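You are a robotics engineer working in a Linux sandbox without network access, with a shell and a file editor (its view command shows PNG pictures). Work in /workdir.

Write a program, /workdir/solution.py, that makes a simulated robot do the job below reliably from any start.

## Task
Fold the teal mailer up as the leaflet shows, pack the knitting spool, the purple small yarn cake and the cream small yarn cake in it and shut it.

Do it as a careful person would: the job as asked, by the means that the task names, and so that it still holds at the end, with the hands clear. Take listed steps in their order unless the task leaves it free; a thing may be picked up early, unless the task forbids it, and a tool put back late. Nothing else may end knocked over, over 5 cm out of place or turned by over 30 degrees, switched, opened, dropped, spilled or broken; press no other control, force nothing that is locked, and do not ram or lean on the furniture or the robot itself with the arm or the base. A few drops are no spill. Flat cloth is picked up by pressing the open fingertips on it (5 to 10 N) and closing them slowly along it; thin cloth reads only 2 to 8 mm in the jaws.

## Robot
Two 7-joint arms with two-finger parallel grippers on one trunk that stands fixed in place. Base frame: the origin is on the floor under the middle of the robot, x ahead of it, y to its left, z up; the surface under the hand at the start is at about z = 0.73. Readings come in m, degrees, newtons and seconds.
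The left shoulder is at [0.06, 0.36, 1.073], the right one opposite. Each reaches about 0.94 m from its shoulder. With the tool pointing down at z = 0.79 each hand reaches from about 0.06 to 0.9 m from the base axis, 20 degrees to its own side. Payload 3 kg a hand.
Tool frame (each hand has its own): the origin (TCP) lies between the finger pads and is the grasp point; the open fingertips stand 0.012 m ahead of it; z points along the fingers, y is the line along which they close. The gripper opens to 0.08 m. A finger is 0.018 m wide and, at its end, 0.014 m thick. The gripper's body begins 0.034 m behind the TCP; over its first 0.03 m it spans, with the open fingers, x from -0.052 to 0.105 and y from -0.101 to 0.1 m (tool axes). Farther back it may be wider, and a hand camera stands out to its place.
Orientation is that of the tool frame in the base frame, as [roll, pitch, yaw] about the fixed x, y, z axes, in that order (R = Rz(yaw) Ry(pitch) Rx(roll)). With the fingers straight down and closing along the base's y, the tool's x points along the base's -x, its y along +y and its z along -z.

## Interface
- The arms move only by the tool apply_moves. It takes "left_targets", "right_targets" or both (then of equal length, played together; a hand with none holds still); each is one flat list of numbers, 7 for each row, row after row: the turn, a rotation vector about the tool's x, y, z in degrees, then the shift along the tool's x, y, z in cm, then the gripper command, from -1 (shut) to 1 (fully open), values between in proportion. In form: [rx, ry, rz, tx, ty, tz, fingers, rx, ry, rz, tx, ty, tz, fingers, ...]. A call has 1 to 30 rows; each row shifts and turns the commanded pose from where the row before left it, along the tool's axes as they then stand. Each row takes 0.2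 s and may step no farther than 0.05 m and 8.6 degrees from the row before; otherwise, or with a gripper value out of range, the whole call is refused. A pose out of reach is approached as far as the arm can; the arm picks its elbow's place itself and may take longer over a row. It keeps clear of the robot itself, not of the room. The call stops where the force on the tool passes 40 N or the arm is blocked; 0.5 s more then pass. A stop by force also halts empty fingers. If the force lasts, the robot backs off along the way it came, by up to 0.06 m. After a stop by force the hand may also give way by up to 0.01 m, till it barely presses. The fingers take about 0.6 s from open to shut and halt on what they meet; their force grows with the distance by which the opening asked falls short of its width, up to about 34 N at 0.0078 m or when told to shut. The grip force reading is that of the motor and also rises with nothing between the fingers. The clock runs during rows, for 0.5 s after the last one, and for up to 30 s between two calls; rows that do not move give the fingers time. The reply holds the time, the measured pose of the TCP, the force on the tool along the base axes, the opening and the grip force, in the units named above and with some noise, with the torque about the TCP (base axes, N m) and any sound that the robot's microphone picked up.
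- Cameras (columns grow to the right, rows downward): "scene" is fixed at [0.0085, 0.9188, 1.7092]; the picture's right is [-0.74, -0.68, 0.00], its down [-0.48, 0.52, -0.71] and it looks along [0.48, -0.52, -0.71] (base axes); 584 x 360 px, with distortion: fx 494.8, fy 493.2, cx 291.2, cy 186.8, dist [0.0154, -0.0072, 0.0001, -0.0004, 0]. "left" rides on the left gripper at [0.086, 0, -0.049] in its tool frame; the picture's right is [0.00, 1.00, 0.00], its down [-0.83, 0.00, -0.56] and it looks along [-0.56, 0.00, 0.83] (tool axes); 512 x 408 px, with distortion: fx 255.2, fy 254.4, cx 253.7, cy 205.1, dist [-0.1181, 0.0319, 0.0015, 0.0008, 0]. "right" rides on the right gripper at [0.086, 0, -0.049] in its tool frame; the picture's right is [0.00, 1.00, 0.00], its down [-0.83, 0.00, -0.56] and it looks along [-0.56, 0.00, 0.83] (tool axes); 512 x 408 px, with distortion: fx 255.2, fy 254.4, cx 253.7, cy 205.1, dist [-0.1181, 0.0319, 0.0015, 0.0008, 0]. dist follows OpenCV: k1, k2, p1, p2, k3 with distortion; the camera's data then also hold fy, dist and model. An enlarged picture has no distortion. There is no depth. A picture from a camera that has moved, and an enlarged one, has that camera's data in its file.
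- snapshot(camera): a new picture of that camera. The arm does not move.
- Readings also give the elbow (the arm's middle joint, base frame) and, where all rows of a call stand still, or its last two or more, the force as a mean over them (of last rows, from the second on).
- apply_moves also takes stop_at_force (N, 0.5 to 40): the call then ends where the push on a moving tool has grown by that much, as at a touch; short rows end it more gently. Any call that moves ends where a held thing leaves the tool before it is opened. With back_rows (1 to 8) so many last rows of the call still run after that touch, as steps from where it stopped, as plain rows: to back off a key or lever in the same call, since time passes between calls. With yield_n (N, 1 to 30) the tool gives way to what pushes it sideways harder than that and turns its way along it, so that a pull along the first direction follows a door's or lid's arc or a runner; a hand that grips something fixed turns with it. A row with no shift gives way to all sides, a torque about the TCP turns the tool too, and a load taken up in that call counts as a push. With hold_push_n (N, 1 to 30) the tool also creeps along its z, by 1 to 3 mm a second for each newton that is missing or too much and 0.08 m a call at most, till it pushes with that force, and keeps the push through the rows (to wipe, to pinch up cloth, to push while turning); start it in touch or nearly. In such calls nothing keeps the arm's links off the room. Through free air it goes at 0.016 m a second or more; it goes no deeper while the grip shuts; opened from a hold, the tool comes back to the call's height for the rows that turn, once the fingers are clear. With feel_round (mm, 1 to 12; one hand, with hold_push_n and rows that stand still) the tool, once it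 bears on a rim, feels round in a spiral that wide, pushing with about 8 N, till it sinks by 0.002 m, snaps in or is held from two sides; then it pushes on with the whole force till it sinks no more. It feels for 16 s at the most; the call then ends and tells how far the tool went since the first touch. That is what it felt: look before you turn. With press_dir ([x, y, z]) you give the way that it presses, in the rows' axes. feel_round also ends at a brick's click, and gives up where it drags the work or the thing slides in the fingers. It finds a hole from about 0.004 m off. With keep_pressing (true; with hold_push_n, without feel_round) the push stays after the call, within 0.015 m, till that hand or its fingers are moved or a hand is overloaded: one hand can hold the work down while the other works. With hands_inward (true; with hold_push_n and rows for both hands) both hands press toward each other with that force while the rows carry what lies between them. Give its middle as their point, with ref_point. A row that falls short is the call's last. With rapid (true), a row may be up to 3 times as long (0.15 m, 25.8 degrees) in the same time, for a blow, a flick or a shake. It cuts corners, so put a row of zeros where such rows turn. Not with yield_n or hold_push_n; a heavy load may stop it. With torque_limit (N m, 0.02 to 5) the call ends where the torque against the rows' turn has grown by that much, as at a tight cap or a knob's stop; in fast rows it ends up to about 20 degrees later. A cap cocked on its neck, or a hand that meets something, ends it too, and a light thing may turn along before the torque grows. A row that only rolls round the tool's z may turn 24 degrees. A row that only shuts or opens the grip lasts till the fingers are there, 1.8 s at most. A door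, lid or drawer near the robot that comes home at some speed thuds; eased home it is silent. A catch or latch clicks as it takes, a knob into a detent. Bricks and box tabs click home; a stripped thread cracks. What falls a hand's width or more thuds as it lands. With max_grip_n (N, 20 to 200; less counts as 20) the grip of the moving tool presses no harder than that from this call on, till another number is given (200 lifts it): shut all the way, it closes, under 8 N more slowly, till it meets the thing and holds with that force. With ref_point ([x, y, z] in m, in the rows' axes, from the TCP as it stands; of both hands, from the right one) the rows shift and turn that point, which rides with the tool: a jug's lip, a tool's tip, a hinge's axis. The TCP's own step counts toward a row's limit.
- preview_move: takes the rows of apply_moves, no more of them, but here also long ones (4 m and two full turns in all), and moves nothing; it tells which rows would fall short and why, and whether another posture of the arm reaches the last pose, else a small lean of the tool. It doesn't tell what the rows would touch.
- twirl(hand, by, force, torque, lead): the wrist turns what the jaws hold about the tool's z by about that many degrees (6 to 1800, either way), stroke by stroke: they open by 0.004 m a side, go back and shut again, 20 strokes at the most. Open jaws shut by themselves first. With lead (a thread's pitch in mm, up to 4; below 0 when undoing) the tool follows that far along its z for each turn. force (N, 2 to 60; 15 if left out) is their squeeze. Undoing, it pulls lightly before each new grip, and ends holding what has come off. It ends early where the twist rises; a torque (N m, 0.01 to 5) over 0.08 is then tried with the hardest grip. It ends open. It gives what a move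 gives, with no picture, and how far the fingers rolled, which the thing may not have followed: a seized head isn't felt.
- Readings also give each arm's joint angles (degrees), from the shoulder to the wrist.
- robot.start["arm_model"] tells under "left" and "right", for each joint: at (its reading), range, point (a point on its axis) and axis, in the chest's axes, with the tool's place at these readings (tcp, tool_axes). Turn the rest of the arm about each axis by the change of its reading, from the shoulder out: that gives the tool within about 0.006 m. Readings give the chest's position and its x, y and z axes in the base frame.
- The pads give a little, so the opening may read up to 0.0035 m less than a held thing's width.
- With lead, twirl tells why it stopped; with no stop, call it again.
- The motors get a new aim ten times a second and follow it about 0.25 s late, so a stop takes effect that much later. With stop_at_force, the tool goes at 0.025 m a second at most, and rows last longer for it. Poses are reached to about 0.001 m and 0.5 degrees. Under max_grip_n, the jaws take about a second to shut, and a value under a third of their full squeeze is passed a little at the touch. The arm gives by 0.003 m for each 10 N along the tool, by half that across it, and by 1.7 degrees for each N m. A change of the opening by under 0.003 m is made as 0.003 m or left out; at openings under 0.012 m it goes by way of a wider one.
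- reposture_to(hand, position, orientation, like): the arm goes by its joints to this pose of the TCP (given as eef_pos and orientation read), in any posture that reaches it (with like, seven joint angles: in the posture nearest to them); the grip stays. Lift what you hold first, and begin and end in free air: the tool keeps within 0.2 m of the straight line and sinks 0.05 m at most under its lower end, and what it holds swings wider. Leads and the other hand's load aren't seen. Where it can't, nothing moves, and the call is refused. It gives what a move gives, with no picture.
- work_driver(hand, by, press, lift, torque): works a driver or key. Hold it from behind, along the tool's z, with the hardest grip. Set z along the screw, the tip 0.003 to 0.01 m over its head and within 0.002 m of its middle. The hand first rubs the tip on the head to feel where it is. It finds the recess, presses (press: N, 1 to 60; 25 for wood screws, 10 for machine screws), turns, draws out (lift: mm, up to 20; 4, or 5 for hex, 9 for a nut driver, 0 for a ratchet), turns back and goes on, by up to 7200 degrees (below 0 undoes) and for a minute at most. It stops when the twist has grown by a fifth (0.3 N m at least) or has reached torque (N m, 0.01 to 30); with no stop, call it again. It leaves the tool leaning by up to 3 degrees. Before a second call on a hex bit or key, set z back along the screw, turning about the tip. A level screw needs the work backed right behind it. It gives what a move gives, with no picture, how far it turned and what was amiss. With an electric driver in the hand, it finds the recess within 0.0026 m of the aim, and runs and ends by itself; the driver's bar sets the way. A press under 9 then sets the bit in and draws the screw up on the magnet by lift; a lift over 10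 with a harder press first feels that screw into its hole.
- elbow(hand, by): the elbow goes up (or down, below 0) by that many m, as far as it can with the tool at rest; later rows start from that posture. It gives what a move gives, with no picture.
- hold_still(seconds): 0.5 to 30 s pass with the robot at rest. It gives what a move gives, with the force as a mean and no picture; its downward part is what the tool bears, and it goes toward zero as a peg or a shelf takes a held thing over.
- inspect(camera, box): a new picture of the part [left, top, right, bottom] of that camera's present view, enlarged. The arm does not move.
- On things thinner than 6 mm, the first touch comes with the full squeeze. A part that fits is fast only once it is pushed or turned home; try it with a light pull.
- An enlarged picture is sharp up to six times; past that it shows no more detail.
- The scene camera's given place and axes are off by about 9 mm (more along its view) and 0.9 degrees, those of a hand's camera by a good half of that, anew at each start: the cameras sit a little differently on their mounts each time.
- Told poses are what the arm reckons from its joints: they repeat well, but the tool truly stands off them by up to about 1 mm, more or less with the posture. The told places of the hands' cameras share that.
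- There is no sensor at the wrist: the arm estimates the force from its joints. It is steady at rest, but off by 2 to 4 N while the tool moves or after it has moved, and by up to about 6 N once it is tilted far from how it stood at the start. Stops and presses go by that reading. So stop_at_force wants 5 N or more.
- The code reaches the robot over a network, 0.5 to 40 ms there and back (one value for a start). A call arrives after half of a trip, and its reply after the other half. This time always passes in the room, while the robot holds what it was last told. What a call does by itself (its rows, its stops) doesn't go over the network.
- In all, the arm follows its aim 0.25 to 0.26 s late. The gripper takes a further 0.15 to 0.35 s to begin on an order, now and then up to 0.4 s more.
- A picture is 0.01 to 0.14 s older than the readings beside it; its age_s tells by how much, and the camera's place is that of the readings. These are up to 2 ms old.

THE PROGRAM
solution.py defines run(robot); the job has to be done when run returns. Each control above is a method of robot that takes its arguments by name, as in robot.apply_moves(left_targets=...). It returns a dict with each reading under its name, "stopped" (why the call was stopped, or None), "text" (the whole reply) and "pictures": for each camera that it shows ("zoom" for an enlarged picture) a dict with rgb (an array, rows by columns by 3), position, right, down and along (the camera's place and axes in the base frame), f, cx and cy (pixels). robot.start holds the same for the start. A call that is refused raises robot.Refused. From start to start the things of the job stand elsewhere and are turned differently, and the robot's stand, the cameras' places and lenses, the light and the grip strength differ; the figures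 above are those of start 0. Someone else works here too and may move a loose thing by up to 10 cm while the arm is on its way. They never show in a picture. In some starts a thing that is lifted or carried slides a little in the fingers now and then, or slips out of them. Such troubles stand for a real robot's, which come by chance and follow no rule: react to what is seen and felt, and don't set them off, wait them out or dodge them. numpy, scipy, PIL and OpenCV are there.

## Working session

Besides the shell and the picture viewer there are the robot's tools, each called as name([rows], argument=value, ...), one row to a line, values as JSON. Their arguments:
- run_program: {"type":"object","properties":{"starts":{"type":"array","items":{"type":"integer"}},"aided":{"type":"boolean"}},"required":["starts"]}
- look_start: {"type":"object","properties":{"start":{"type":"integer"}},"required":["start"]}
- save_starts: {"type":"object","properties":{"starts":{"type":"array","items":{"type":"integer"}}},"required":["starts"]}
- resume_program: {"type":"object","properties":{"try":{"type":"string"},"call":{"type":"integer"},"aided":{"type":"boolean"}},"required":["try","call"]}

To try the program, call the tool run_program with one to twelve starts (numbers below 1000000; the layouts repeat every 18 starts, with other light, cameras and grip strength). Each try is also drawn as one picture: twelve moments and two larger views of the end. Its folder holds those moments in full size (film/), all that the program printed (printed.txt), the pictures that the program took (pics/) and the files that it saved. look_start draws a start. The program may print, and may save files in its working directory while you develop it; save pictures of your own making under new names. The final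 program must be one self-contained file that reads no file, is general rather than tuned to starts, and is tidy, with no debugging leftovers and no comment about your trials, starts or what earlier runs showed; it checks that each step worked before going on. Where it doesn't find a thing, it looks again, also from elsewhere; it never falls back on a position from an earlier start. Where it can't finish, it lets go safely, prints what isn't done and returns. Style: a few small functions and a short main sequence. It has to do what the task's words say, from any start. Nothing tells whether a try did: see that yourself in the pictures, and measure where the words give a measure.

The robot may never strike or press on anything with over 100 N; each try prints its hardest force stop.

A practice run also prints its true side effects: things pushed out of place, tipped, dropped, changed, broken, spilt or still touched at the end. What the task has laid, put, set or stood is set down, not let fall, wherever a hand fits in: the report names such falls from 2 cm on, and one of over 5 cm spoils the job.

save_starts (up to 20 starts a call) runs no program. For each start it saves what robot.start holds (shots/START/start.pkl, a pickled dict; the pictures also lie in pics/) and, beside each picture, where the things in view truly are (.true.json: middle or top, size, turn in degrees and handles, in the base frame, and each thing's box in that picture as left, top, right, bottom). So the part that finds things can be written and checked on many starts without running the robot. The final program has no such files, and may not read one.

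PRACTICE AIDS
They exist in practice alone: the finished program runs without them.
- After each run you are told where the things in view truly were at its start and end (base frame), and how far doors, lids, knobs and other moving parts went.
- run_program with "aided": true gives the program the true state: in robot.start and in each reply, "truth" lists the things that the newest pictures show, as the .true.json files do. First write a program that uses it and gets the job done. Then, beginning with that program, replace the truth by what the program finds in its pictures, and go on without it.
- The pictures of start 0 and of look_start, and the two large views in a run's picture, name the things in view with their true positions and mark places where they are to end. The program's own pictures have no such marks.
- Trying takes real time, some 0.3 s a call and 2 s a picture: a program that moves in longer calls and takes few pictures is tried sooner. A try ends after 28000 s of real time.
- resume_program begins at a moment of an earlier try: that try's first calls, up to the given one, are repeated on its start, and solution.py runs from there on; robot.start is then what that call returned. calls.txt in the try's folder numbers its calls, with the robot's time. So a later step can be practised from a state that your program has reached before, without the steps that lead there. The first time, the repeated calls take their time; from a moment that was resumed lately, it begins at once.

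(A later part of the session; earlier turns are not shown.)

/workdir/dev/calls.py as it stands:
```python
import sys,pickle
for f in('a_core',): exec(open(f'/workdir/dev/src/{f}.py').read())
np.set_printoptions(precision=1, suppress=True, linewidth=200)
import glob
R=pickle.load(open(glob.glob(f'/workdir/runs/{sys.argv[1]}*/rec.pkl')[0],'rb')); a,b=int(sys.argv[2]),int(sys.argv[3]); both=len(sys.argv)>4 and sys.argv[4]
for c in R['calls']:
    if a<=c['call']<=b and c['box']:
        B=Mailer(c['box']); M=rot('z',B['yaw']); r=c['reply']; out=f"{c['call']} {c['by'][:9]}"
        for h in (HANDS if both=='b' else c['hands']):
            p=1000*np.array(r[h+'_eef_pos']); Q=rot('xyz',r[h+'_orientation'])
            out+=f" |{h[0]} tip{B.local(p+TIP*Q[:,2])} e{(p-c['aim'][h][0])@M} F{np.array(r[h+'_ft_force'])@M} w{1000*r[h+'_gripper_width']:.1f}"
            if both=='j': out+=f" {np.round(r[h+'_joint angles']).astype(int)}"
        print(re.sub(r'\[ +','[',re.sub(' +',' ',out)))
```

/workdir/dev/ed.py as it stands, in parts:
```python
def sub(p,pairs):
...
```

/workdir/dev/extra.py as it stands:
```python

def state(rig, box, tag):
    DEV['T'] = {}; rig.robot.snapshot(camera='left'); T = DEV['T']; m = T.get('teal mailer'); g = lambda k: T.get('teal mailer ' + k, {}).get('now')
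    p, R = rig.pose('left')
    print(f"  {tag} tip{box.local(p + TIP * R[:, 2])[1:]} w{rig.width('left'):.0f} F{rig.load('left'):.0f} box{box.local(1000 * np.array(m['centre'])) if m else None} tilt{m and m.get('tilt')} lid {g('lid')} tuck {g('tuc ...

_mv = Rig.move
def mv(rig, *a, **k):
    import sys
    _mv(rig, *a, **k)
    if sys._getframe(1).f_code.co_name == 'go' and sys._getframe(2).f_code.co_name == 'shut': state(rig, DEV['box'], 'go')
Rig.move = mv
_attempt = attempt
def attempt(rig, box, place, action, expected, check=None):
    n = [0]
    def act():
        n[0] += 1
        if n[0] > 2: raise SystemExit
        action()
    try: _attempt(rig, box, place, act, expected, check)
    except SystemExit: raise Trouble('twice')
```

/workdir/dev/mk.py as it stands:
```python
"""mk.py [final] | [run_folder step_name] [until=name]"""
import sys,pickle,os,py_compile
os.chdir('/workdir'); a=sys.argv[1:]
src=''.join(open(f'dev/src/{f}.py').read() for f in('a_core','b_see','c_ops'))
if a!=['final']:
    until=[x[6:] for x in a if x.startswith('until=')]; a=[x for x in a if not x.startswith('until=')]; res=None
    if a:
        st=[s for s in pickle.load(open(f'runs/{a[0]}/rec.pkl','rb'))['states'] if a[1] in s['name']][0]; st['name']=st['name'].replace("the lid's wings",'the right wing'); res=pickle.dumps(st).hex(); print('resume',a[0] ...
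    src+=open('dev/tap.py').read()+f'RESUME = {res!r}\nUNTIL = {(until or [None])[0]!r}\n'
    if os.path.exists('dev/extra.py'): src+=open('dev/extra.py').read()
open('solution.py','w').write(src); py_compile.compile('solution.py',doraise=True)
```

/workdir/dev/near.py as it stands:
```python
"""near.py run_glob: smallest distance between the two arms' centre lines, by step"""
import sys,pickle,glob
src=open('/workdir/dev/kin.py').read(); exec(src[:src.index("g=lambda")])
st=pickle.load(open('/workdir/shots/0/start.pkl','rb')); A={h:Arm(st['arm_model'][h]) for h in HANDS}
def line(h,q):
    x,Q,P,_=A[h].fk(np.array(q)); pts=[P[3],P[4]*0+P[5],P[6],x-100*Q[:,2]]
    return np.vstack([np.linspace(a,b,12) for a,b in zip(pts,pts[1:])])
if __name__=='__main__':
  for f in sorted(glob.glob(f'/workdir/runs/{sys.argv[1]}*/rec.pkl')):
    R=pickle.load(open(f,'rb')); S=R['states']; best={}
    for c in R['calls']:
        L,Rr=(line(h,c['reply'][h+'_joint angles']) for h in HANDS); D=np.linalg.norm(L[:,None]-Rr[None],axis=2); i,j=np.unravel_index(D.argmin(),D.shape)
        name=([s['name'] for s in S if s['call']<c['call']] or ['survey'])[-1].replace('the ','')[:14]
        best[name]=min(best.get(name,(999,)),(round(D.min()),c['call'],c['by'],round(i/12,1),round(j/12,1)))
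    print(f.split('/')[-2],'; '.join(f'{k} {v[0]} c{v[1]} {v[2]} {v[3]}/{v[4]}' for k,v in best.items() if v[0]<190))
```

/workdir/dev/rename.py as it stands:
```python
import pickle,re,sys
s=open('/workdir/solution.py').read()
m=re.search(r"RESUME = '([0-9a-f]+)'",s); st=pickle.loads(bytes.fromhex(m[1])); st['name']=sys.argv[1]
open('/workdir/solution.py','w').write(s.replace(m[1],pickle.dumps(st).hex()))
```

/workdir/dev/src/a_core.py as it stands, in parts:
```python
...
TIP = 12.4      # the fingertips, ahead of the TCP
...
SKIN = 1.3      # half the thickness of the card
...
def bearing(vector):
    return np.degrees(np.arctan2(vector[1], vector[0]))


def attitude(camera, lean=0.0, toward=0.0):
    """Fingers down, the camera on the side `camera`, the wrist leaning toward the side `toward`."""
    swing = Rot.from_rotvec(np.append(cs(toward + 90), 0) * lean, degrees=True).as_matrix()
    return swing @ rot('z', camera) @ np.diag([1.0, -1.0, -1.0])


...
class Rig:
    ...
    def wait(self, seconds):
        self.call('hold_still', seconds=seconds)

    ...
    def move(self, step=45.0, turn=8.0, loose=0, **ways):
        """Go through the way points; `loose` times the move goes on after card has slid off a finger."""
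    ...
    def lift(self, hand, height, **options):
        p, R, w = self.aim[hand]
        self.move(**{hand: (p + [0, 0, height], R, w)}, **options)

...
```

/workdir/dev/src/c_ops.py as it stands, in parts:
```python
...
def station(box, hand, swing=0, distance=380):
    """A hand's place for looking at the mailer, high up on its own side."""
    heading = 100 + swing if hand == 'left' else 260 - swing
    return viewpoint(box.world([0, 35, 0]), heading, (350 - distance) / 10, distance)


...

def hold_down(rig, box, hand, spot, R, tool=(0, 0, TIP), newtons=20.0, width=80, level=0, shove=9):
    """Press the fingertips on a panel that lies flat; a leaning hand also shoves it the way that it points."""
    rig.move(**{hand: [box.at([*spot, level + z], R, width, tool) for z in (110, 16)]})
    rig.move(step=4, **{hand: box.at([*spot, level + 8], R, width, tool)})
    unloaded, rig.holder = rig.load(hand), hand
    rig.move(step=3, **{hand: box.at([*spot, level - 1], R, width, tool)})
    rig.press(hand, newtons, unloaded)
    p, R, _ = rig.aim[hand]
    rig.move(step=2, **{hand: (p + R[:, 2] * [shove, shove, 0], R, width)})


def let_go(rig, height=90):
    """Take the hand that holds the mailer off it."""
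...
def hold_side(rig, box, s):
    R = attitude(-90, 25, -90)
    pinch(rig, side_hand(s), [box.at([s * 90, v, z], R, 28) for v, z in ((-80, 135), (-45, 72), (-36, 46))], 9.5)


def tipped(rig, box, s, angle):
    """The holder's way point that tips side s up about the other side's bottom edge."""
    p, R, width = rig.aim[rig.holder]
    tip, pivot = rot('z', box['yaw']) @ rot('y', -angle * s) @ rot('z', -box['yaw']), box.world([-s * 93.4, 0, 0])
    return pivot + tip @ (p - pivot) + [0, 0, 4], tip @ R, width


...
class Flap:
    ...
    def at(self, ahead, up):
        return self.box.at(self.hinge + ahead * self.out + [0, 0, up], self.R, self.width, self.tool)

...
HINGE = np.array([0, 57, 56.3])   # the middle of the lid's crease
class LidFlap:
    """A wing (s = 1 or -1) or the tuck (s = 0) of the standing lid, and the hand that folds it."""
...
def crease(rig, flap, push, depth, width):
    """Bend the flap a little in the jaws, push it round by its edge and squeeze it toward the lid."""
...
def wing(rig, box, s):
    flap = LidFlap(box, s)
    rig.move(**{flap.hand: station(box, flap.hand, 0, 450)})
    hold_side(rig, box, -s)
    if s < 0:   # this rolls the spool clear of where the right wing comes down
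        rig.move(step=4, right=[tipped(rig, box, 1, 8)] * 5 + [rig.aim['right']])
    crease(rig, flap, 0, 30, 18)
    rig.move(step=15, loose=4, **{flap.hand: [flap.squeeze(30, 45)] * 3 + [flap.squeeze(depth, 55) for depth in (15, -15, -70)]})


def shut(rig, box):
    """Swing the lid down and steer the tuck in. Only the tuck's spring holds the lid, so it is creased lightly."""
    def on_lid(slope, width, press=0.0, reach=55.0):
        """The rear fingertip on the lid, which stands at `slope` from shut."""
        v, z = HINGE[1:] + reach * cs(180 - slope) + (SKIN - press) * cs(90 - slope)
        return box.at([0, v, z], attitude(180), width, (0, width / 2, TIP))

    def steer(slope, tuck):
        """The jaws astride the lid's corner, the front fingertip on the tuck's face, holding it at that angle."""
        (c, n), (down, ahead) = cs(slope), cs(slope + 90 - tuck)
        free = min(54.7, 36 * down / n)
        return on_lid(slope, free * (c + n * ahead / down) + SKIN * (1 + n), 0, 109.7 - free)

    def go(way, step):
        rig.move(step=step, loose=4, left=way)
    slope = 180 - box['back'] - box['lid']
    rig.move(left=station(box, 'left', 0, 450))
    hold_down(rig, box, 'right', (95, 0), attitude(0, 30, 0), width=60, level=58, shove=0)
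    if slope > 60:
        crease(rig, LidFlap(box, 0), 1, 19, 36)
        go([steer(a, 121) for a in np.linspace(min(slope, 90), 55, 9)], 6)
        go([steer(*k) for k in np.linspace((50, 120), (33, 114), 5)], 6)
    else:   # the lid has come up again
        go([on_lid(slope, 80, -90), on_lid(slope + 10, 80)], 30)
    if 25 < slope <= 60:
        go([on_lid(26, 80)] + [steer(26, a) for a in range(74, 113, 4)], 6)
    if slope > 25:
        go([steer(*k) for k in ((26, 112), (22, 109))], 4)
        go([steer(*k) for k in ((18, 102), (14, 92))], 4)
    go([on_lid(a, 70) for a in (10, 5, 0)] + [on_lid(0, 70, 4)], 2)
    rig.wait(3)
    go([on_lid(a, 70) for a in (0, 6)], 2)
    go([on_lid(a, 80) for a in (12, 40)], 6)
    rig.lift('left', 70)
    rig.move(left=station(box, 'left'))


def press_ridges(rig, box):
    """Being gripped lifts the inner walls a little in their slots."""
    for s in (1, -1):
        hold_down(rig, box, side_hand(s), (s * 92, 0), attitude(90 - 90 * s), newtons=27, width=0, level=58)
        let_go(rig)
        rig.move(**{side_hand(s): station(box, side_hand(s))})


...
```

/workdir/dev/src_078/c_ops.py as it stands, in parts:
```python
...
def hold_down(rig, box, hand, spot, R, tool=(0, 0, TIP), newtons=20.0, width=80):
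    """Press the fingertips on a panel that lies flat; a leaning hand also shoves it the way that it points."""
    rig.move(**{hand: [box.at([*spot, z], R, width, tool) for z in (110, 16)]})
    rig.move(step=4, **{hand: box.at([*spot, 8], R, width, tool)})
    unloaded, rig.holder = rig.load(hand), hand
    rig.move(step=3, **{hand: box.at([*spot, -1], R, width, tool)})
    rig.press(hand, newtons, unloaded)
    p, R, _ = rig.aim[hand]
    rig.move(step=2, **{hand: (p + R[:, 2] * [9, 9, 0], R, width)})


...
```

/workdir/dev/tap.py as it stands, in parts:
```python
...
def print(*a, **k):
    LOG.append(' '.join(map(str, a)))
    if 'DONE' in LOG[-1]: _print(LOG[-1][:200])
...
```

```bash
cd /workdir && cat runs/080*/log.txt | cut -c1-190; python dev/calls.py 080 411 490 b | cut -c1-190; python dev/near.py 080
```

```text
shutting the lid
    ! 430 stopped in row 10 (right hand): the force on the tool passed its limit at 40 N (the readings are from after th
    back off: stopped in row 10 (right hand): the force on the tool passed its limit at 40 N (the readin
  look c439 t679 q0.72 at 568,174,-69.1 err [-1.1  0.3] -0.2 lid=-1/-3 tuck=72/73 Rr=90/80 Ri=90/99 Rw=88/70 (-5, -19, 22, 'c', 0) (-46, 23, 22, 'c', 0) (60, -3, 20, 89, 0)
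    ! 441 stopped in row 9 (right hand): the force on the tool passed its limit at 63 N (the readings are from after the
    back off: stopped in row 9 (right hand): the force on the tool passed its limit at 63 N (the reading
  look c448 t691 q0.82 at 570,174,-68.5 err [-0.7 -0.2] -0.2 lid=4/3 tuck=71/73 Rw=88/70 (-45, 28, 22, 'c', 0) (16, 28, 22, 'c', 0) (60, 10, 20, 88, 0)
NOT DONE: shutting the lid (twice)
    back off: twice
411 mv |l tip[-218.3 40.1 279.1] e[-0.7 0.1 0.6] F[0.7 0.4 -1.7] w77.4 |r tip[128.7 -17.8 246.5] e[-0.8 0.5 -0.5] F[0.1 -1.2 0. ] w79.6
412 mv |l tip[-218.1 39.5 279.1] e[-0.5 -0.4 0.6] F[0.2 -0.7 -1. ] w77.4 |r tip[94.6 -0.2 74.2] e[-0.4 -0.2 0.2] F[-1.9 -1.8 -0.8] w59.6
413 mv |l tip[-218.1 39.7 278.9] e[-0.4 -0.2 0.4] F[0.3 -0.8 -1.2] w77.4 |r tip[94.8 -0.1 65.9] e[-0.2 -0.1 -0.1] F[-1.7 -2. 0.9] w59.6
414 mv |l tip[-218.2 39.7 278.9] e[-0.5 -0.3 0.4] F[0.2 -0.7 -1.1] w77.4 |r tip[94.6 -0.1 57.3] e[-0.4 -0.2 0.3] F[-1.7 -0.8 0.6] w59.6
415 mv |l tip[-218.1 39.6 279. ] e[-0.4 -0.3 0.5] F[0.4 -0.8 -1.1] w77.4 |r tip[94.6 -0.1 57.3] e[-0.4 -0.2 0.8] F[-1.9 -1. 2.7] w59.6
416 mv |l tip[-218.1 39.7 278.9] e[-0.4 -0.2 0.4] F[0.4 -0.7 -1.1] w77.4 |r tip[94.5 -0. 57.1] e[-0.5 -0. 4.6] F[-1.1 -4.1 10.4] w59.8
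417 mv |l tip[-218.1 39.6 279. ] e[-0.4 -0.3 0.5] F[0.4 -0.7 -1.2] w77.4 |r tip[94.2 0. 57.1] e[-0.8 0. 7.6] F[-0.5 -5.9 15. ] w59.8
418 mv |l tip[-218.1 39.6 279. ] e[-0.4 -0.3 0.5] F[0.2 -0.7 -1.1] w77.4 |r tip[94.2 0.5 57. ] e[-0.8 0.5 9.2] F[-1.3 -5.1 16.8] w60.1
419 mv |l tip[-218.1 39.5 279. ] e[-0.5 -0.4 0.5] F[0.4 -0.6 -1.1] w77.4 |r tip[94.2 0.5 56.9] e[-0.8 0.5 10.3] F[-1.5 -6.4 19.1] w60.1
420 mv |l tip[-218.1 39.5 279. ] e[-0.5 -0.4 0.5] F[0.1 -0.8 -1.1] w77.4 |r tip[94.2 0.5 56.9] e[-0.8 0.5 10.3] F[-1.4 -6.4 19.1] w60.1
421 mv |l tip[-0.6 70.1 275.3] e[-0.5 -0.1 -0.3] F[-0.5 -1.5 -1.5] w39.6 |r tip[94.3 0.6 56.9] e[-0.6 0.6 10.3] F[-1.8 -6.7 19.5] w60.1
422 mv |l tip[-0.5 64. 186. ] e[-0.5 -0.8 0.3] F[-0.1 -0.5 0.5] w39.6 |r tip[94.3 0.6 56.9] e[-0.6 0.6 10.3] F[-1.3 -6.9 19.5] w60.1
423 mv |l tip[-0.5 64.9 185.8] e[-0.6 0.1 0.1] F[-0.3 0.2 -0.8] w2.9 |r tip[94.2 0.6 56.9] e[-0.7 0.6 10.3] F[-1.1 -6.7 19.5] w60.1
424 mv |l tip[-0.7 91.3 176.3] e[-0.7 -0.8 2.4] F[-2.2 0.6 5.9] w2.9 |r tip[94.2 0.7 56.8] e[-0.7 0.7 10.2] F[-2.3 -6.2 19. ] w60.1
425 mv |l tip[-0.6 43.5 227.9] e[-0.6 -0.5 0.1] F[-0.9 0.1 -1.5] w39.8 |r tip[94.2 0.8 56.8] e[-0.7 0.8 10.2] F[-1.6 -6.4 18.4] w60.1
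426 mv |l tip[-0.6 81. 223.6] e[-0.6 0.1 0.7] F[-0.5 -1.7 -0.6] w44.9 |r tip[94.2 0.9 56.8] e[-0.7 0.9 10.2] F[-1.9 -5. 18.5] w60.1
427 mv |l tip[-0.8 48.7 149.5] e[-0.7 -0.7 1.8] F[-0.6 -2.5 3.3] w45.1 |r tip[94.4 1. 56.8] e[-0.6 1. 10.2] F[-2.1 -4.8 18.8] w60.1
428 mv |l tip[-0.6 46. 147.8] e[-0.6 0.2 -0. ] F[-1.5 0.1 1.3] w36.5 |r tip[94.3 1. 56.7] e[-0.7 1. 10.1] F[-2.2 -4.7 18.4] w60.1
430 mv |l tip[-6.6 24.5 140.5] e[0. 0. 0.] F[-1. 0.5 0.8] w35.2 |r tip[95.4 -0.3 56.7] e[0. 0. 0.] F[-2.2 -3.6 -0.8] w59.6
431 mv |l tip[-6.2 24.4 140.2] e[0.5 -0.1 -0.3] F[0.1 -0.2 1.1] w55.2 |r tip[96.5 0.1 56.5] e[1.1 0.4 -0.2] F[-1. -1.1 -1.2] w59.6
432 mv |l tip[-6.4 23.4 200.2] e[-0.2 -0.5 -0.3] F[-0.2 -0.2 -1.8] w55.2 |r tip[96.4 0.2 56.4] e[1. 0.5 -0.3] F[-1.2 -0.5 -1. ] w59.6
433 mv |l tip[-6.3 23.3 199.9] e[-0.1 -0.5 -0.6] F[-0.1 -0.4 -1.7] w55.2 |r tip[96.5 0.2 56.7] e[1.1 0.5 0. ] F[-2.1 0.4 -0.4] w79.6
434 mv |l tip[-6.3 23.3 199.9] e[-0.1 -0.5 -0.6] F[-0.3 -0.4 -1.4] w55.2 |r tip[127.8 -0.6 107.6] e[1.3 -0.4 -0.4] F[-2.4 -1.6 -2.8] w79.6
435 mv |l tip[-140.1 38.1 246.6] e[-0.2 -0.1 -0.4] F[0.5 -1.1 -1.4] w79.6 |r tip[131.3 -15.7 246.3] e[0.8 0.1 -0.7] F[-1. 0.2 0. ] w79.6
440 mv |l tip[-212.6 76.3 278.2] e[1.1 0. -0.3] F[0. 0. -2.1] w79.6 |r tip[136. -21.3 246.7] e[-0.2 -0. -0.3] F[-0.4 -1.8 0.5] w79.6
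441 mv |l tip[-212.8 76.2 278.2] e[0.9 -0. -0.3] F[-0.1 -0.7 -1.9] w79.6 |r tip[93.6 10.3 140.3] e[0. 0. 0.] F[-2.6 -2.1 3.6] w59.6
442 mv |l tip[-212.8 76.2 278.2] e[0.9 -0. -0.3] F[0.1 -1. -1.7] w79.6 |r tip[93.5 10.6 142.3] e[-0.1 0.1 2. ] F[-2.2 -2.2 2.8] w79.6
443 mv |l tip[-212.7 76.4 278.1] e[1. 0.2 -0.4] F[-0. -0.9 -1.8] w79.6 |r tip[125.1 6.2 191.1] e[0.4 -0.4 -0.4] F[-2.4 -1.3 -1.5] w79.6
444 mv |l tip[-137.4 61.6 246.8] e[0. 0. -0.2] F[0.4 0. -0.2] w79.6 |r tip[120.3 -36.4 247.4] e[0.3 0.6 0.4] F[-0.5 -0.5 -1.2] w79.6
080_start33 shutting lid 189 c430 mv 2.9/1.8
```

```bash
cd /workdir && python - <<'E'
import sys; sys.path.insert(0,'dev')
from ed import sub
sub('dev/src/c_ops.py',[
(("def shut(rig, box):","def press_ridges"),
'''def shut(rig, box):
    """Swing the lid down and steer the tuck in. Only the tuck's spring holds the lid, so it is creased lightly."""
    def on_lid(slope, width, lean=0.0, press=0.0, rear=30.0):
        """The rear fingertip on the lid, `rear` from the tuck; the lid stands at `slope` from shut."""
        v, z = HINGE[1:] + (109.7 - rear) * cs(180 - slope) + (SKIN - press) * cs(90 - slope)
        return box.at([0, v, z], attitude(180, lean, -90), width, (0, width / 2, TIP))

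    def astride(slope, tuck, rear=30.0, front=30.0):
        """The other fingertip on the tuck, holding it at that angle."""
        span = [rear, SKIN] + front * cs(tuck) * [1, 1] - SKIN * cs(tuck + 90)
        return on_lid(slope, np.linalg.norm(span), bearing(span) - slope, 0, rear)

    def go(way, step):
        rig.move(step=step, turn=3, loose=4, left=way)
    slope, away = 180 - box['back'] - box['lid'], station(box, 'right', 0, 450)
    if slope > 60:
        rig.move(left=station(box, 'left', 0, 450))
        hold_side(rig, box, 1)
        rig.move(step=4, right=[tipped(rig, box, 1, 8)] * 5 + [rig.aim['right']])   # rolls the spool clear of the wing
        crease(rig, LidFlap(box, 0), 1, 19, 35)
        let_go(rig, 15)
        rig.move(right=[box.at([190, -70, 130], attitude(-90, 25, -90), 40), away])
        go([astride(*k) for k in np.linspace((slope, 122, 19, 37), (72, 124, 30, 30), 6)], 6)
        go([astride(*k) for k in np.linspace((66, 124), (30, 118), 7)], 6)
    else:   # the lid has come up again
        rig.move(right=away, left=on_lid(slope, 80, 0, -90))
        go(on_lid(slope + 8, 80), 20)
    if 25 < slope <= 60:
        go([on_lid(33, 80), astride(33, 50)], 4)
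        go([astride(33, a) for a in range(60, 119, 8)], 4)
    if slope > 25:
        go([astride(26, 116), astride(21, 111)], 4)
        go([astride(19, 100, 30, 22), on_lid(17, 50)], 4)
    go([on_lid(a, 50) for a in (10, 5, 0)] + [on_lid(0, 50, 0, 4)], 2)
    rig.wait(3)
    go([on_lid(a, 50) for a in (0, 6)], 2)
    go([on_lid(a, 80) for a in (12, 40)], 6)
    rig.lift('left', 70)


'''),
("level=0, shove=9):","level=0):"),
("R[:, 2] * [shove, shove, 0]","R[:, 2] * [9, 9, 0]"),
("""    if s < 0:   # this rolls the spool clear of where the right wing comes down
        rig.move(step=4, right=[tipped(rig, box, 1, 8)] * 5 + [rig.aim['right']])
""",""),
("front * cs(tuck) * [1, 1]","front * cs(tuck)"),
])
E
python - <<'E'
import numpy as np
cs=lambda d:np.array([np.cos(np.radians(d)),np.sin(np.radians(d))]); S=1.3
for slope,tuck,rear,front in((104,122,19,37),(72,124,30,30),(30,118,30,30),(21,111,30,30),(19,100,30,22),(33,50,30,30),(0,90,30,30)):
    C=np.array([57,56.3])+109.7*cs(180-slope); A=C-rear*cs(180-slope)+S*cs(90-slope); th=180-slope+tuck; B=C+front*cs(th)+S*cs(th-90); d=A-B
    span=[rear,S]+front*cs(tuck)-S*cs(tuck+90)
    lean=np.degrees(np.arctan2(d[1],d[0]))
    print(slope,tuck,A.round(),B.round(),(B-14*cs(lean)).round(),round(np.linalg.norm(d),1),round(lean,1),'|',round(np.linalg.norm(span),1),round(np.degrees(np.arctan2(span[1],span[0]))-slope,1))
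E
python dev/mk.py 074_start33 "the tuck"; python dev/rename.py "shutting the lid"
```

```text
104 122 [ 80. 144.] [ 48. 153.] [ 34. 156.] 33.4 -14.9 | 33.4 -14.9
72 124 [ 34. 133.] [  4. 138.] [-10. 140.] 30.5 -10.0 | 30.5 -10.0
30 118 [-11.  97.] [-40.  81.] [-53.  74.] 33.1 29.0 | 33.1 29.0
21 111 [-17.  86.] [-47.  66.] [-58.  58.] 36.1 34.5 | 36.1 34.5
19 100 [-18.  83.] [-51.  70.] [-65.  65.] 35.9 21.2 | 35.9 21.2
33 50 [ -9. 101.] [-64. 109.] [-78. 110.] 55.5 -8.0 | 55.5 -8.0
0 90 [-23.  58.] [-54.  26.] [-64.  16.] 44.3 45.0 | 44.3 45.0
resume 074_start33 call 410 the tuck
```

resume_program(try="074_start33", call=410, aided=true)

```text
start 33: the program ran to its end; ended at 739 s after 65 calls; force stops 0; side effects: none; picture: runs/081_start33/film.png
truly, at the start (base frame, m): teal mailer middle [0.54, 0.154, 0.731], turned -64.0 degrees; knitting spool middle [0.553, -0.284, 0.751], turned 5.0 degrees; teal mailer inside top [0.544, 0.156, 0.733], turned -64.0 degrees; small yarn cake middle [0.557, -0.201, 0.753], turned -175.0 degrees; small yarn cake middle [0.526, -0.119, 0.753], turned -135.0 degrees; wooden tray middle [0.545, -0.203, 0.737], turned 5.0 degrees; teal mailer front wall middle [0.465, 0.117, 0.731], turned to 0.0 degrees (shut 90.0, open 0.0); teal mailer left front ear middle [0.415, 0.22, 0.731], turned to -0.0 degrees (shut 90.0, open 0.0); teal mailer back wall middle [0.615, 0.192, 0.731], turned to -0.0 degrees (shut 90.0, open 0.0); teal mailer left outer wall middle [0.486, 0.263, 0.731], turned to -0.0 degrees (shut 90.0, open 0.0); teal mailer right front ear middle [0.517, 0.015, 0.731], turned to -0.0 degrees (shut 90.0, open 0.0); teal mailer right outer wall middle [0.594, 0.046, 0.731],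 turned to -0.0 degrees (shut 90.0, open 0.0); teal mailer left wall top middle [0.472, 0.29, 0.731], turned to 0.0 degrees (shut 90.0, open 0.0); teal mailer left back ear middle [0.563, 0.294, 0.731], turned to 0.0 degrees (shut 90.0, open 0.0); teal mailer right wall top middle [0.608, 0.018, 0.731], turned to 0.0 degrees (shut 90.0, open 0.0); teal mailer right back ear middle [0.665, 0.089, 0.731], turned to 0.0 degrees (shut 90.0, open 0.0)
truly, at the end (base frame, m): teal mailer middle [0.596, 0.176, 0.731], turned -76.0 degrees; knitting spool middle [0.606, 0.112, 0.75], turned 14.0 degrees; teal mailer inside top [0.6, 0.177, 0.733], turned -76.0 degrees; small yarn cake middle [0.574, 0.176, 0.752], turned -138.0 degrees; teal mailer right lid wing middle [0.614, 0.095, 0.802], turned to 87.8 degrees (shut 90.0, open 0.0); teal mailer left lid wing middle [0.574, 0.255, 0.802], turned to 87.8 degrees (shut 90.0, open 0.0); teal mailer tuck flap middle [0.541, 0.162, 0.84], turned to 56.9 degrees (shut 90.0, open 0.0); teal mailer right wall top middle [0.618, 0.088, 0.787], turned to 79.0 degrees (shut 90.0, open 0.0); teal mailer left wall top middle [0.575, 0.263, 0.787], turned to 88.8 degrees (shut 90.0, open 0.0); teal mailer lid middle [0.606, 0.178, 0.818], turned to 54.1 degrees (shut 90.0, open 0.0); teal mailer right inner wall middle [0.617, 0.092, 0.761], turned to 100.2 degrees (shut 90.0, open 0.0); teal mailer right outer wall middle [0.618, 0.085, 0.759], turned to 89.6 degrees (shut 90.0, open 0.0); teal mailer left outer wall middle [0.574, 0.266, 0.759], turned to 89.5 degrees (shut 90.0, open 0.0); teal mailer front wall middle [0.542, 0.162, 0.759], turned to 90.8 degrees (shut 90.0, open 0.0); teal mailer back wall middle [0.651, 0.189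, 0.759], turned to 91.3 degrees (shut 90.0, open 0.0); wooden tray middle [0.545, -0.203, 0.737], turned 5.0 degrees
truly, parts that move: teal mailer front wall turns from 90 (shut) to 0 (open) degrees: 0 at the start, 0 to 91.4 on the way, 90.8 at the end; teal mailer left front ear turns from 90 (shut) to 0 (open) degrees: -0 at the start, -0 to 89.5 on the way, 89.5 at the end; teal mailer back wall turns from 90 (shut) to 0 (open) degrees: -0 at the start, -0 to 91.4 on the way, 91.3 at the end; teal mailer left outer wall turns from 90 (shut) to 0 (open) degrees: -0 at the start, -0 to 89.5 on the way, 89.5 at the end; teal mailer right front ear turns from 90 (shut) to 0 (open) degrees: -0 at the start, -0 to -0 on the way, -0 at the end; teal mailer right outer wall turns from 90 (shut) to 0 (open) degrees: -0 at the start, -0 to 89.9 on the way, 89.6 at the end; teal mailer left wall top turns from 90 (shut) to 0 (open) degrees: 0 at the start, 0 to 88.8 on the way, 88.8 at the end; teal mailer left back ear turns from 90 (shut) to 0 (open) degrees: 0 at the start, 0 to 0 on the way, 0 at the end
NOT DONE: shutting the lid (twice)
```

```bash
cd /workdir && cat runs/081*/log.txt | cut -c1-190; python dev/near.py 081
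```

```text
shutting the lid
  go tip[ 19.  137.2] w31 F3 box[-0.9  4.7  1. ] tilt0 lid 19.4 tuck 116.2
  go tip[-26.1  89.4] w32 F2 box[-2.3  8.   1. ] tilt0 lid 61.0 tuck 107.2
  go tip[-30.5  83.7] w37 F21 box[-0.9  9.8  1. ] tilt0 lid 63.7 tuck 96.2
  go tip[-44.1  80.3] w51 F-0 box[-1.7  5.9  1. ] tilt0 lid 72.3 tuck 70.6
  go tip[-47.2  60.1] w51 F14 box[-1.9  4.9  1. ] tilt0 lid 86.2 tuck 49.4
  go tip[-47.1  66.1] w51 F-1 box[-1.9  4.9  1. ] tilt0 lid 82.5 tuck 56.8
  go tip[-43.4 108.4] w80 F-2 box[-1.9 -0.2  1. ] tilt0 lid 52.8 tuck 56.9
  look c451 t707 q0.84 at 583,171,-78.0 err [ 0.3 -2.9] -0.1 lid=55/53 tuck=58/57 Rr=90/79 Ri=90/100 (-6, -21, 22, 'c', 0) (64, -6, 20, 89, 0) (-50, 22, 22, 'c', 0)
  go tip[-39.4 111.9] w80 F-0 box[-0.3  2.9  1. ] tilt0 lid 52.8 tuck 56.9
  go tip[-37.1 104.7] w55 F-1 box[-0.4 -2.2  1. ] tilt0 lid 54.1 tuck 58.6
  go tip[-24.6  93.5] w35 F1 box[-0.3 22.3  1. ] tilt0 lid 62.5 tuck 72.6
  go tip[-31.7  75.7] w35 F1 box[-0.5 21.3  1. ] tilt0 lid 72.0 tuck 70.7
  go tip[-43.7  80.9] w49 F0 box[-0.4 17.2  1. ] tilt0 lid 74.5 tuck 70.6
  go tip[-47.2  59.7] w51 F16 box[-1.3 17.4  1. ] tilt0 lid 86.6 tuck 44.2
  go tip[-47.1  66.5] w51 F0 box[-1.3 17.4  1. ] tilt0 lid 83.2 tuck 56.8
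  go tip[-43.1 109. ] w80 F-1 box[-2.2 13.5  1. ] tilt0 lid 54.1 tuck 56.9
  look c475 t739 q0.82 at 594,174,-76.6 err [ 0.9 -2.5] -0.5 lid=56/54 tuck=58/57 Rr=90/79 Ri=90/100 (-5, -21, 22, 'c', 0) (-51, 23, 22, 'c', 0) (65, -6, 20, 90, 0)
NOT DONE: shutting the lid (twice)
    back off: twice
081_start33 shutting lid 187 c429 mv 2.9/1.9
```

View /workdir/v/hands.png

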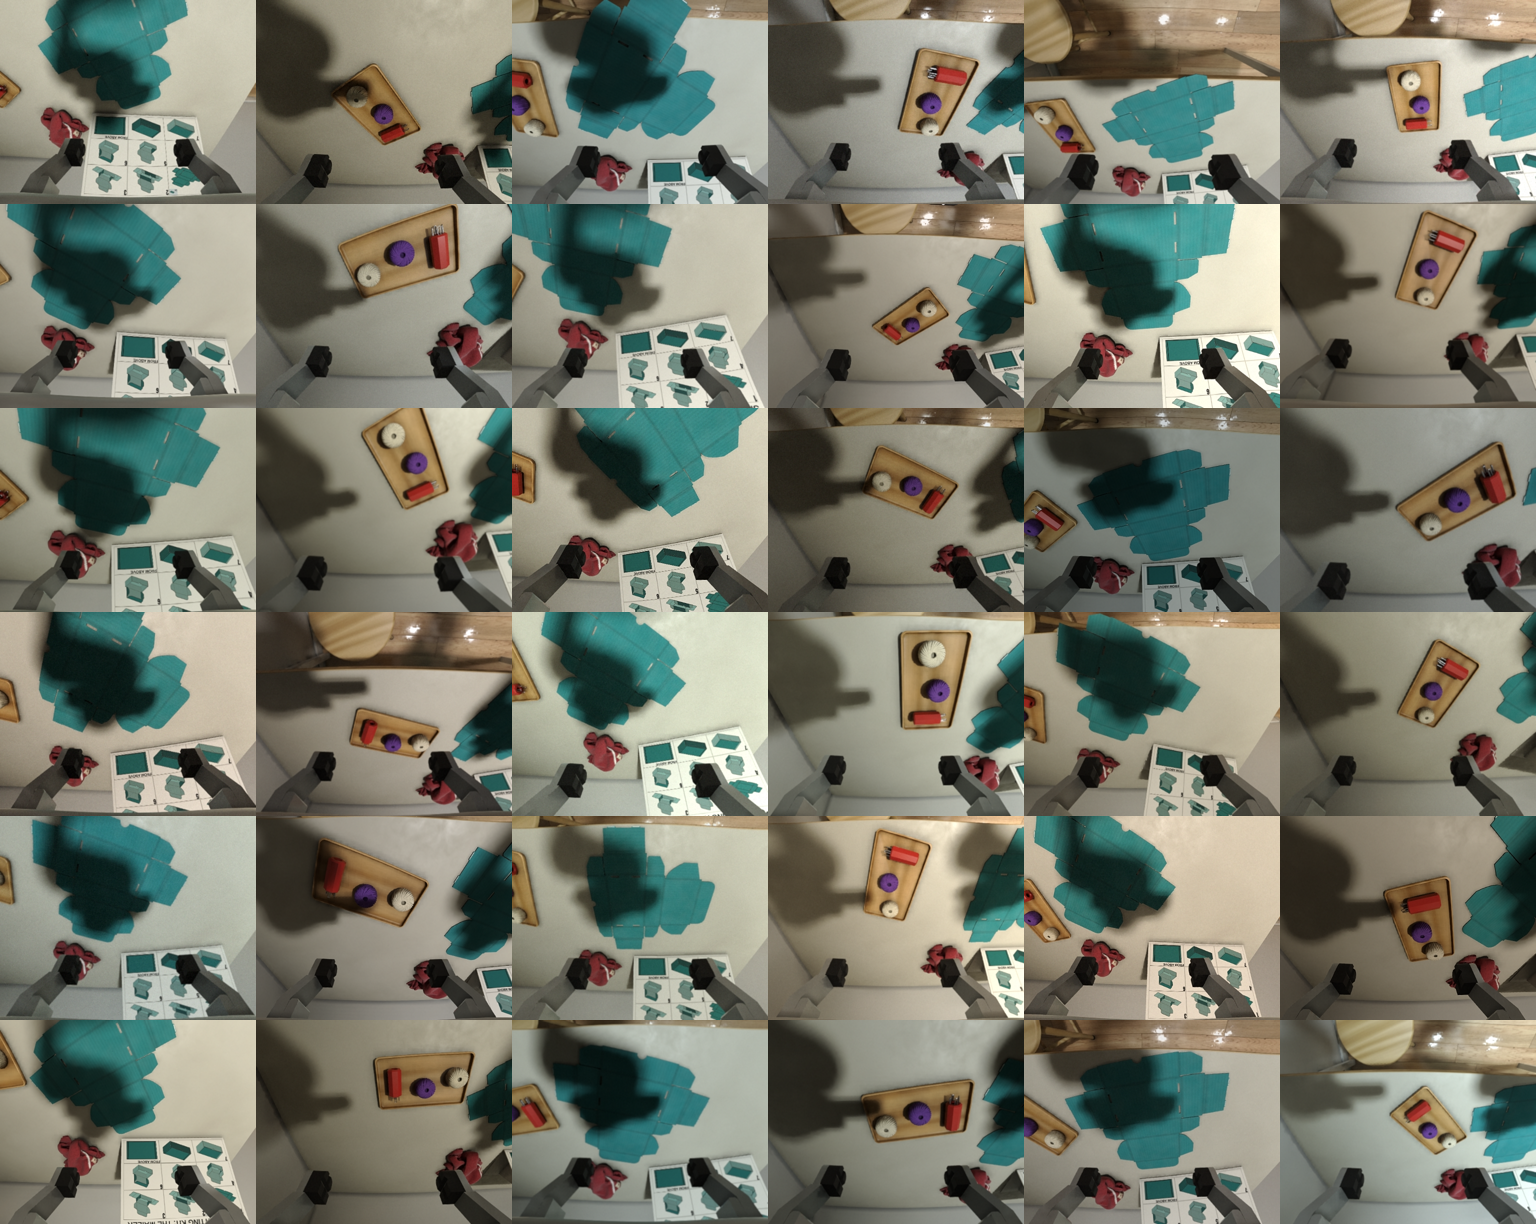

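View /workdir/runs/080_start33/film.png

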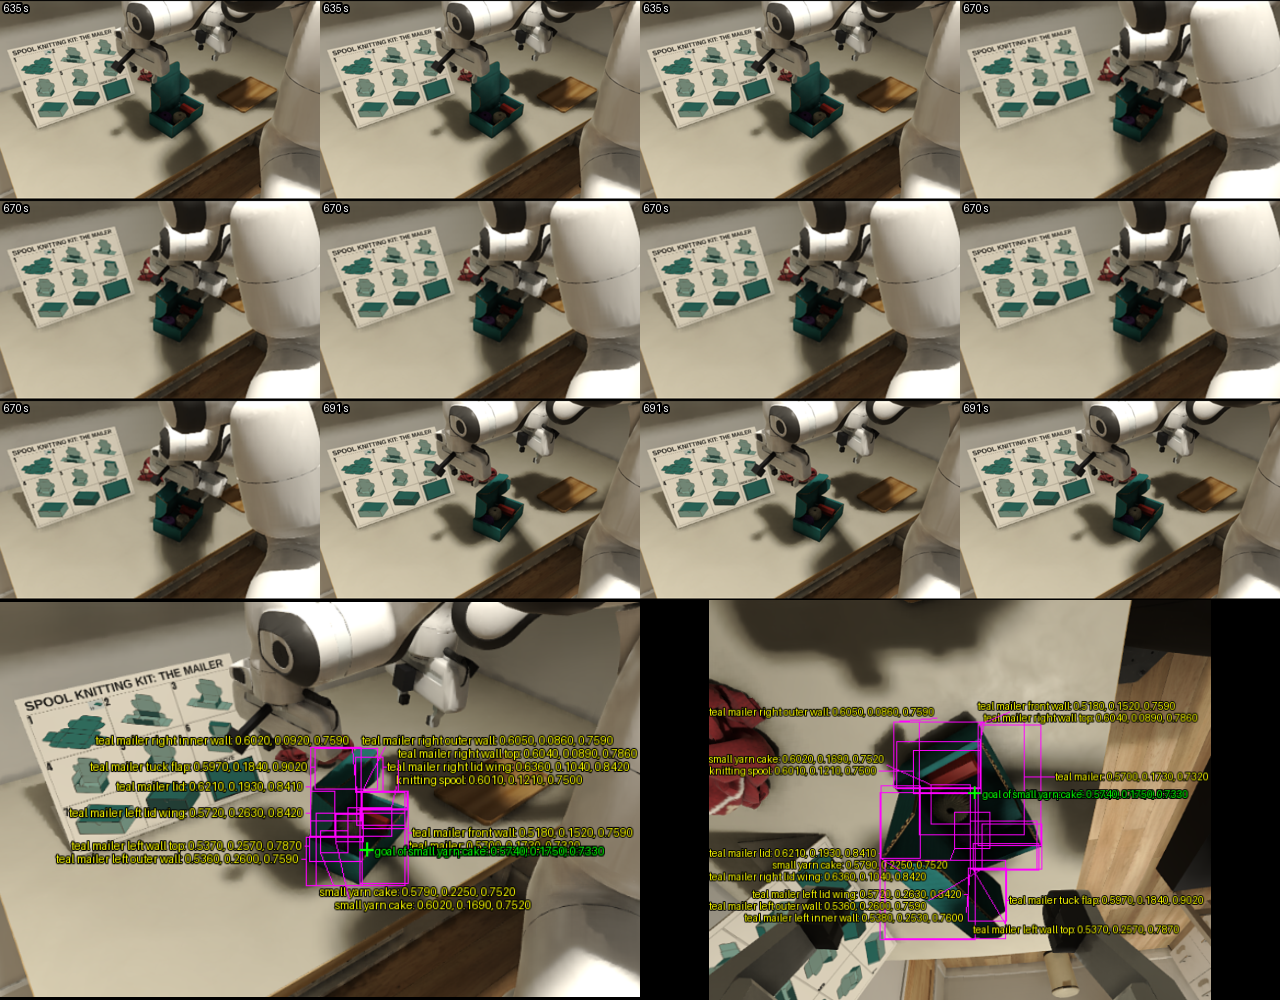

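```bash
cd /workdir && python - <<'E'
import sys; sys.path.insert(0,'dev')
from ed import sub
sub('dev/src/c_ops.py',[
(("def shut(rig, box):","def press_ridges"),
'''def shut(rig, box):
    """Swing the lid down and steer the tuck in. Only the tuck's spring holds the lid, so it is creased lightly."""
    def on_lid(slope, width, press=0.0, reach=55.0):
        """The rear fingertip on the lid, which stands at `slope` from shut."""
        v, z = HINGE[1:] + reach * cs(180 - slope) + (SKIN - press) * cs(90 - slope)
        return box.at([0, v, z], attitude(180), width, (0, width / 2, TIP))

    def steer(slope, tuck):
        """The jaws astride the lid's corner, the front fingertip on the tuck's face, holding it at that angle."""
        (c, n), (down, ahead) = cs(slope), cs(slope + 90 - tuck)
        free = min(54.7, 36 * down / n)
        return on_lid(slope, free * (c + n * ahead / down) + SKIN * (1 + n), 0, 109.7 - free)

    def go(way, step):
        rig.move(step=step, loose=4, left=way)
    slope = 180 - box['back'] - box['lid']
    rig.move(left=station(box, 'left', 0, 450))
    hold_down(rig, box, 'right', (95, -18), attitude(0, 35, 0), (0, -47, TIP), level=58, shove=2)
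    if slope > 60:
        crease(rig, LidFlap(box, 0), 1, 19, 35)
        go([steer(a, 122) for a in np.linspace(min(slope, 90), 55, 9)], 6)
        go([steer(*k) for k in np.linspace((50, 122), (31, 119), 5)], 6)
    else:   # the lid has come up again
        go([on_lid(slope, 80, -90), on_lid(slope + 10, 80)], 30)
    if 25 < slope <= 60:
        go([on_lid(26, 80)] + [steer(26, a) for a in range(74, 119, 4)], 6)
    if slope > 25:
        go([steer(*k) for k in ((26, 118), (22, 114))], 4)
        go([steer(*k) for k in ((18, 106), (14, 92))], 4)
    go([on_lid(a, 70) for a in (10, 5, 0)] + [on_lid(0, 70, 4)], 2)
    rig.wait(3)
    go([on_lid(a, 70) for a in (0, 6)], 2)
    go([on_lid(a, 80) for a in (12, 40)], 6)
    rig.lift('left', 70)
    rig.move(left=station(box, 'left'))


'''),
("width=80, level=0):","width=80, level=0, shove=9):"),
("R[:, 2] * [9, 9, 0]","R[:, 2] * [shove, shove, 0]"),
("""    hold_side(rig, box, -s)
    crease(""","""    hold_side(rig, box, -s)
    if s < 0:   # this rolls the spool clear of where the right wing comes down
        rig.move(step=4, right=[tipped(rig, box, 1, 8)] * 5 + [rig.aim['right']])
    crease("""),
])
E
sed -i "s/F{rig.load('left'):.0f} box/F{rig.load('left'):.0f},{rig.load('right'):.0f} box/" dev/extra.py
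python dev/mk.py 074_start33 "the tuck"; python dev/rename.py "shutting the lid"
```

```text
resume 074_start33 call 410 the tuck
```

resume_program(try="074_start33", call=410, aided=true)

```text
start 33: the program ran to its end; ended at 731 s after 78 calls; force stops 0; side effects: none; picture: runs/082_start33/film.png
truly, at the start (base frame, m): teal mailer middle [0.54, 0.154, 0.731], turned -64.0 degrees; knitting spool middle [0.553, -0.284, 0.751], turned 5.0 degrees; teal mailer inside top [0.544, 0.156, 0.733], turned -64.0 degrees; small yarn cake middle [0.557, -0.201, 0.753], turned -175.0 degrees; small yarn cake middle [0.526, -0.119, 0.753], turned -135.0 degrees; wooden tray middle [0.545, -0.203, 0.737], turned 5.0 degrees; teal mailer front wall middle [0.465, 0.117, 0.731], turned to 0.0 degrees (shut 90.0, open 0.0); teal mailer left front ear middle [0.415, 0.22, 0.731], turned to -0.0 degrees (shut 90.0, open 0.0); teal mailer back wall middle [0.615, 0.192, 0.731], turned to -0.0 degrees (shut 90.0, open 0.0); teal mailer left outer wall middle [0.486, 0.263, 0.731], turned to -0.0 degrees (shut 90.0, open 0.0); teal mailer right front ear middle [0.517, 0.015, 0.731], turned to -0.0 degrees (shut 90.0, open 0.0); teal mailer right outer wall middle [0.594, 0.046, 0.731], turned to -0.0 degrees (shut 90.0, open 0.0); teal mailer left wall top middle [0.472, 0.29, 0.731], turned to 0.0 degrees (shut 90.0, open 0.0); teal mailer left back ear middle [0.563, 0.294, 0.731], turned to 0.0 degrees (shut 90.0, open 0.0); teal mailer right wall top middle [0.608, 0.018, 0.731], turned to 0.0 degrees (shut 90.0, open 0.0); teal mailer right back ear middle [0.665, 0.089, 0.731], turned to 0.0 degrees (shut 90.0, open 0.0)
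truly, at the end (base frame, m): teal mailer right wall top middle [0.607, 0.085, 0.787], turned to 88.3 degrees (shut 90.0, open 0.0); teal mailer left wall top middle [0.584, 0.264, 0.786], turned to 91.0 degrees (shut 90.0, open 0.0); teal mailer right lid wing middle [0.606, 0.093, 0.766], turned to 88.8 degrees (shut 90.0, open 0.0); teal mailer left lid wing middle [0.585, 0.257, 0.766], turned to 87.9 degrees (shut 90.0, open 0.0); teal mailer right outer wall middle [0.608, 0.082, 0.759], turned to 89.5 degrees (shut 90.0, open 0.0); teal mailer right inner wall middle [0.607, 0.089, 0.76], turned to 91.0 degrees (shut 90.0, open 0.0); teal mailer left outer wall middle [0.584, 0.267, 0.759], turned to 89.5 degrees (shut 90.0, open 0.0); teal mailer left inner wall middle [0.585, 0.261, 0.759], turned to 89.2 degrees (shut 90.0, open 0.0); teal mailer lid middle [0.596, 0.175, 0.786], turned to 89.8 degrees (shut 90.0, open 0.0); teal mailer tuck flap middle [0.542, 0.168, 0.761], turned to 89.7 degrees (shut 90.0, open 0.0); teal mailer front wall middle [0.539, 0.167, 0.759], turned to 89.2 degrees (shut 90.0, open 0.0); teal mailer back wall middle [0.651, 0.182, 0.759], turned to 91.1 degrees (shut 90.0, open 0.0); wooden tray middle [0.545, -0.203, 0.737], turned 5.0 degrees; kit box leaflet middle [0.929, 0.424, 0.863], turned -91.0 degrees; red jumper middle [0.916, 0.043, 0.754], its own corners (two of the hem, then the upper outer ends) [[0.929, 0.14, 0.735], [1.004, -0.043, 0.733], [0.941, 0.001, 0.738], [0.861, 0.038, 0.733]], the middle of its top edge [0.982, 0.067, 0.731], 20% lying open
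truly, parts that move: teal mailer front wall turns from 90 (shut) to 0 (open) degrees: 0 at the start, 0 to 90.1 on the way, 89.2 at the end; teal mailer left front ear turns from 90 (shut) to 0 (open) degrees: -0 at the start, -0 to 89.5 on the way, 89.5 at the end; teal mailer back wall turns from 90 (shut) to 0 (open) degrees: -0 at the start, -0 to 91.4 on the way, 91.1 at the end; teal mailer left outer wall turns from 90 (shut) to 0 (open) degrees: -0 at the start, -0 to 90.4 on the way, 89.5 at the end; teal mailer right front ear turns from 90 (shut) to 0 (open) degrees: -0 at the start, -0 to -0 on the way, -0 at the end; teal mailer right outer wall turns from 90 (shut) to 0 (open) degrees: -0 at the start, -0 to 90.5 on the way, 89.5 at the end; teal mailer left wall top turns from 90 (shut) to 0 (open) degrees: 0 at the start, 0 to 91.1 on the way, 91 at the end; teal mailer left back ear turns from 90 (shut) to 0 (open) degrees: 0 at the start, 0 to 0 on the way, 0 at the end
DONE
```

```bash
cd /workdir && cat runs/082*/log.txt | cut -c1-190; python dev/near.py 082
```

```text
shutting the lid
  go tip[ -0.2 115.4] w39 F2,18 box[-1.3  2.7  1. ] tilt0 lid 32.4 tuck 120.7
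  go tip[-13.   89.2] w48 F6,17 box[-1.3  2.7  1. ] tilt0 lid 54.0 tuck 117.9
  go tip[-18.7  80.9] w52 F5,18 box[-1.3  2.7  1. ] tilt0 lid 63.1 tuck 109.5
  go tip[-22.9  72.6] w58 F3,18 box[-1.3  2.7  1. ] tilt0 lid 71.7 tuck 102.3
  go tip[-31.2  56.1] w70 F4,18 box[-1.3  2.7  1. ] tilt0 lid 89.7 tuck 89.9
  go tip[-32.3  63.9] w70 F-2,19 box[-1.3  2.7  1. ] tilt0 lid 89.9 tuck 89.7
  go tip[-24.8  92.5] w80 F-1,17 box[-1.3  2.7  1. ] tilt0 lid 89.9 tuck 89.7
  look c455 t698 q0.76 at 586,173,-78.8 err [-1.  -1.7] -0.4 lid=91/90 tuck=90/90 Rr=90/80 Ri=90/99 (59, -4, 20, 87, 0) (-5, -18, 22, 'c', 0) (-44, 23, 22, 'c', 0)
pressing the side walls home
  look c488 t731 q0.84 at 594,174,-82.8 err [ 0.6 -2.1] -0.3 lid=90/90 (60, -5, 20, 88, 0) (-5, -20, 22, 'c', 0) (-45, 22, 22, 'c', 0)
DONE
082_start33 shutting lid 164 c439 mv 2.9/2.9
```

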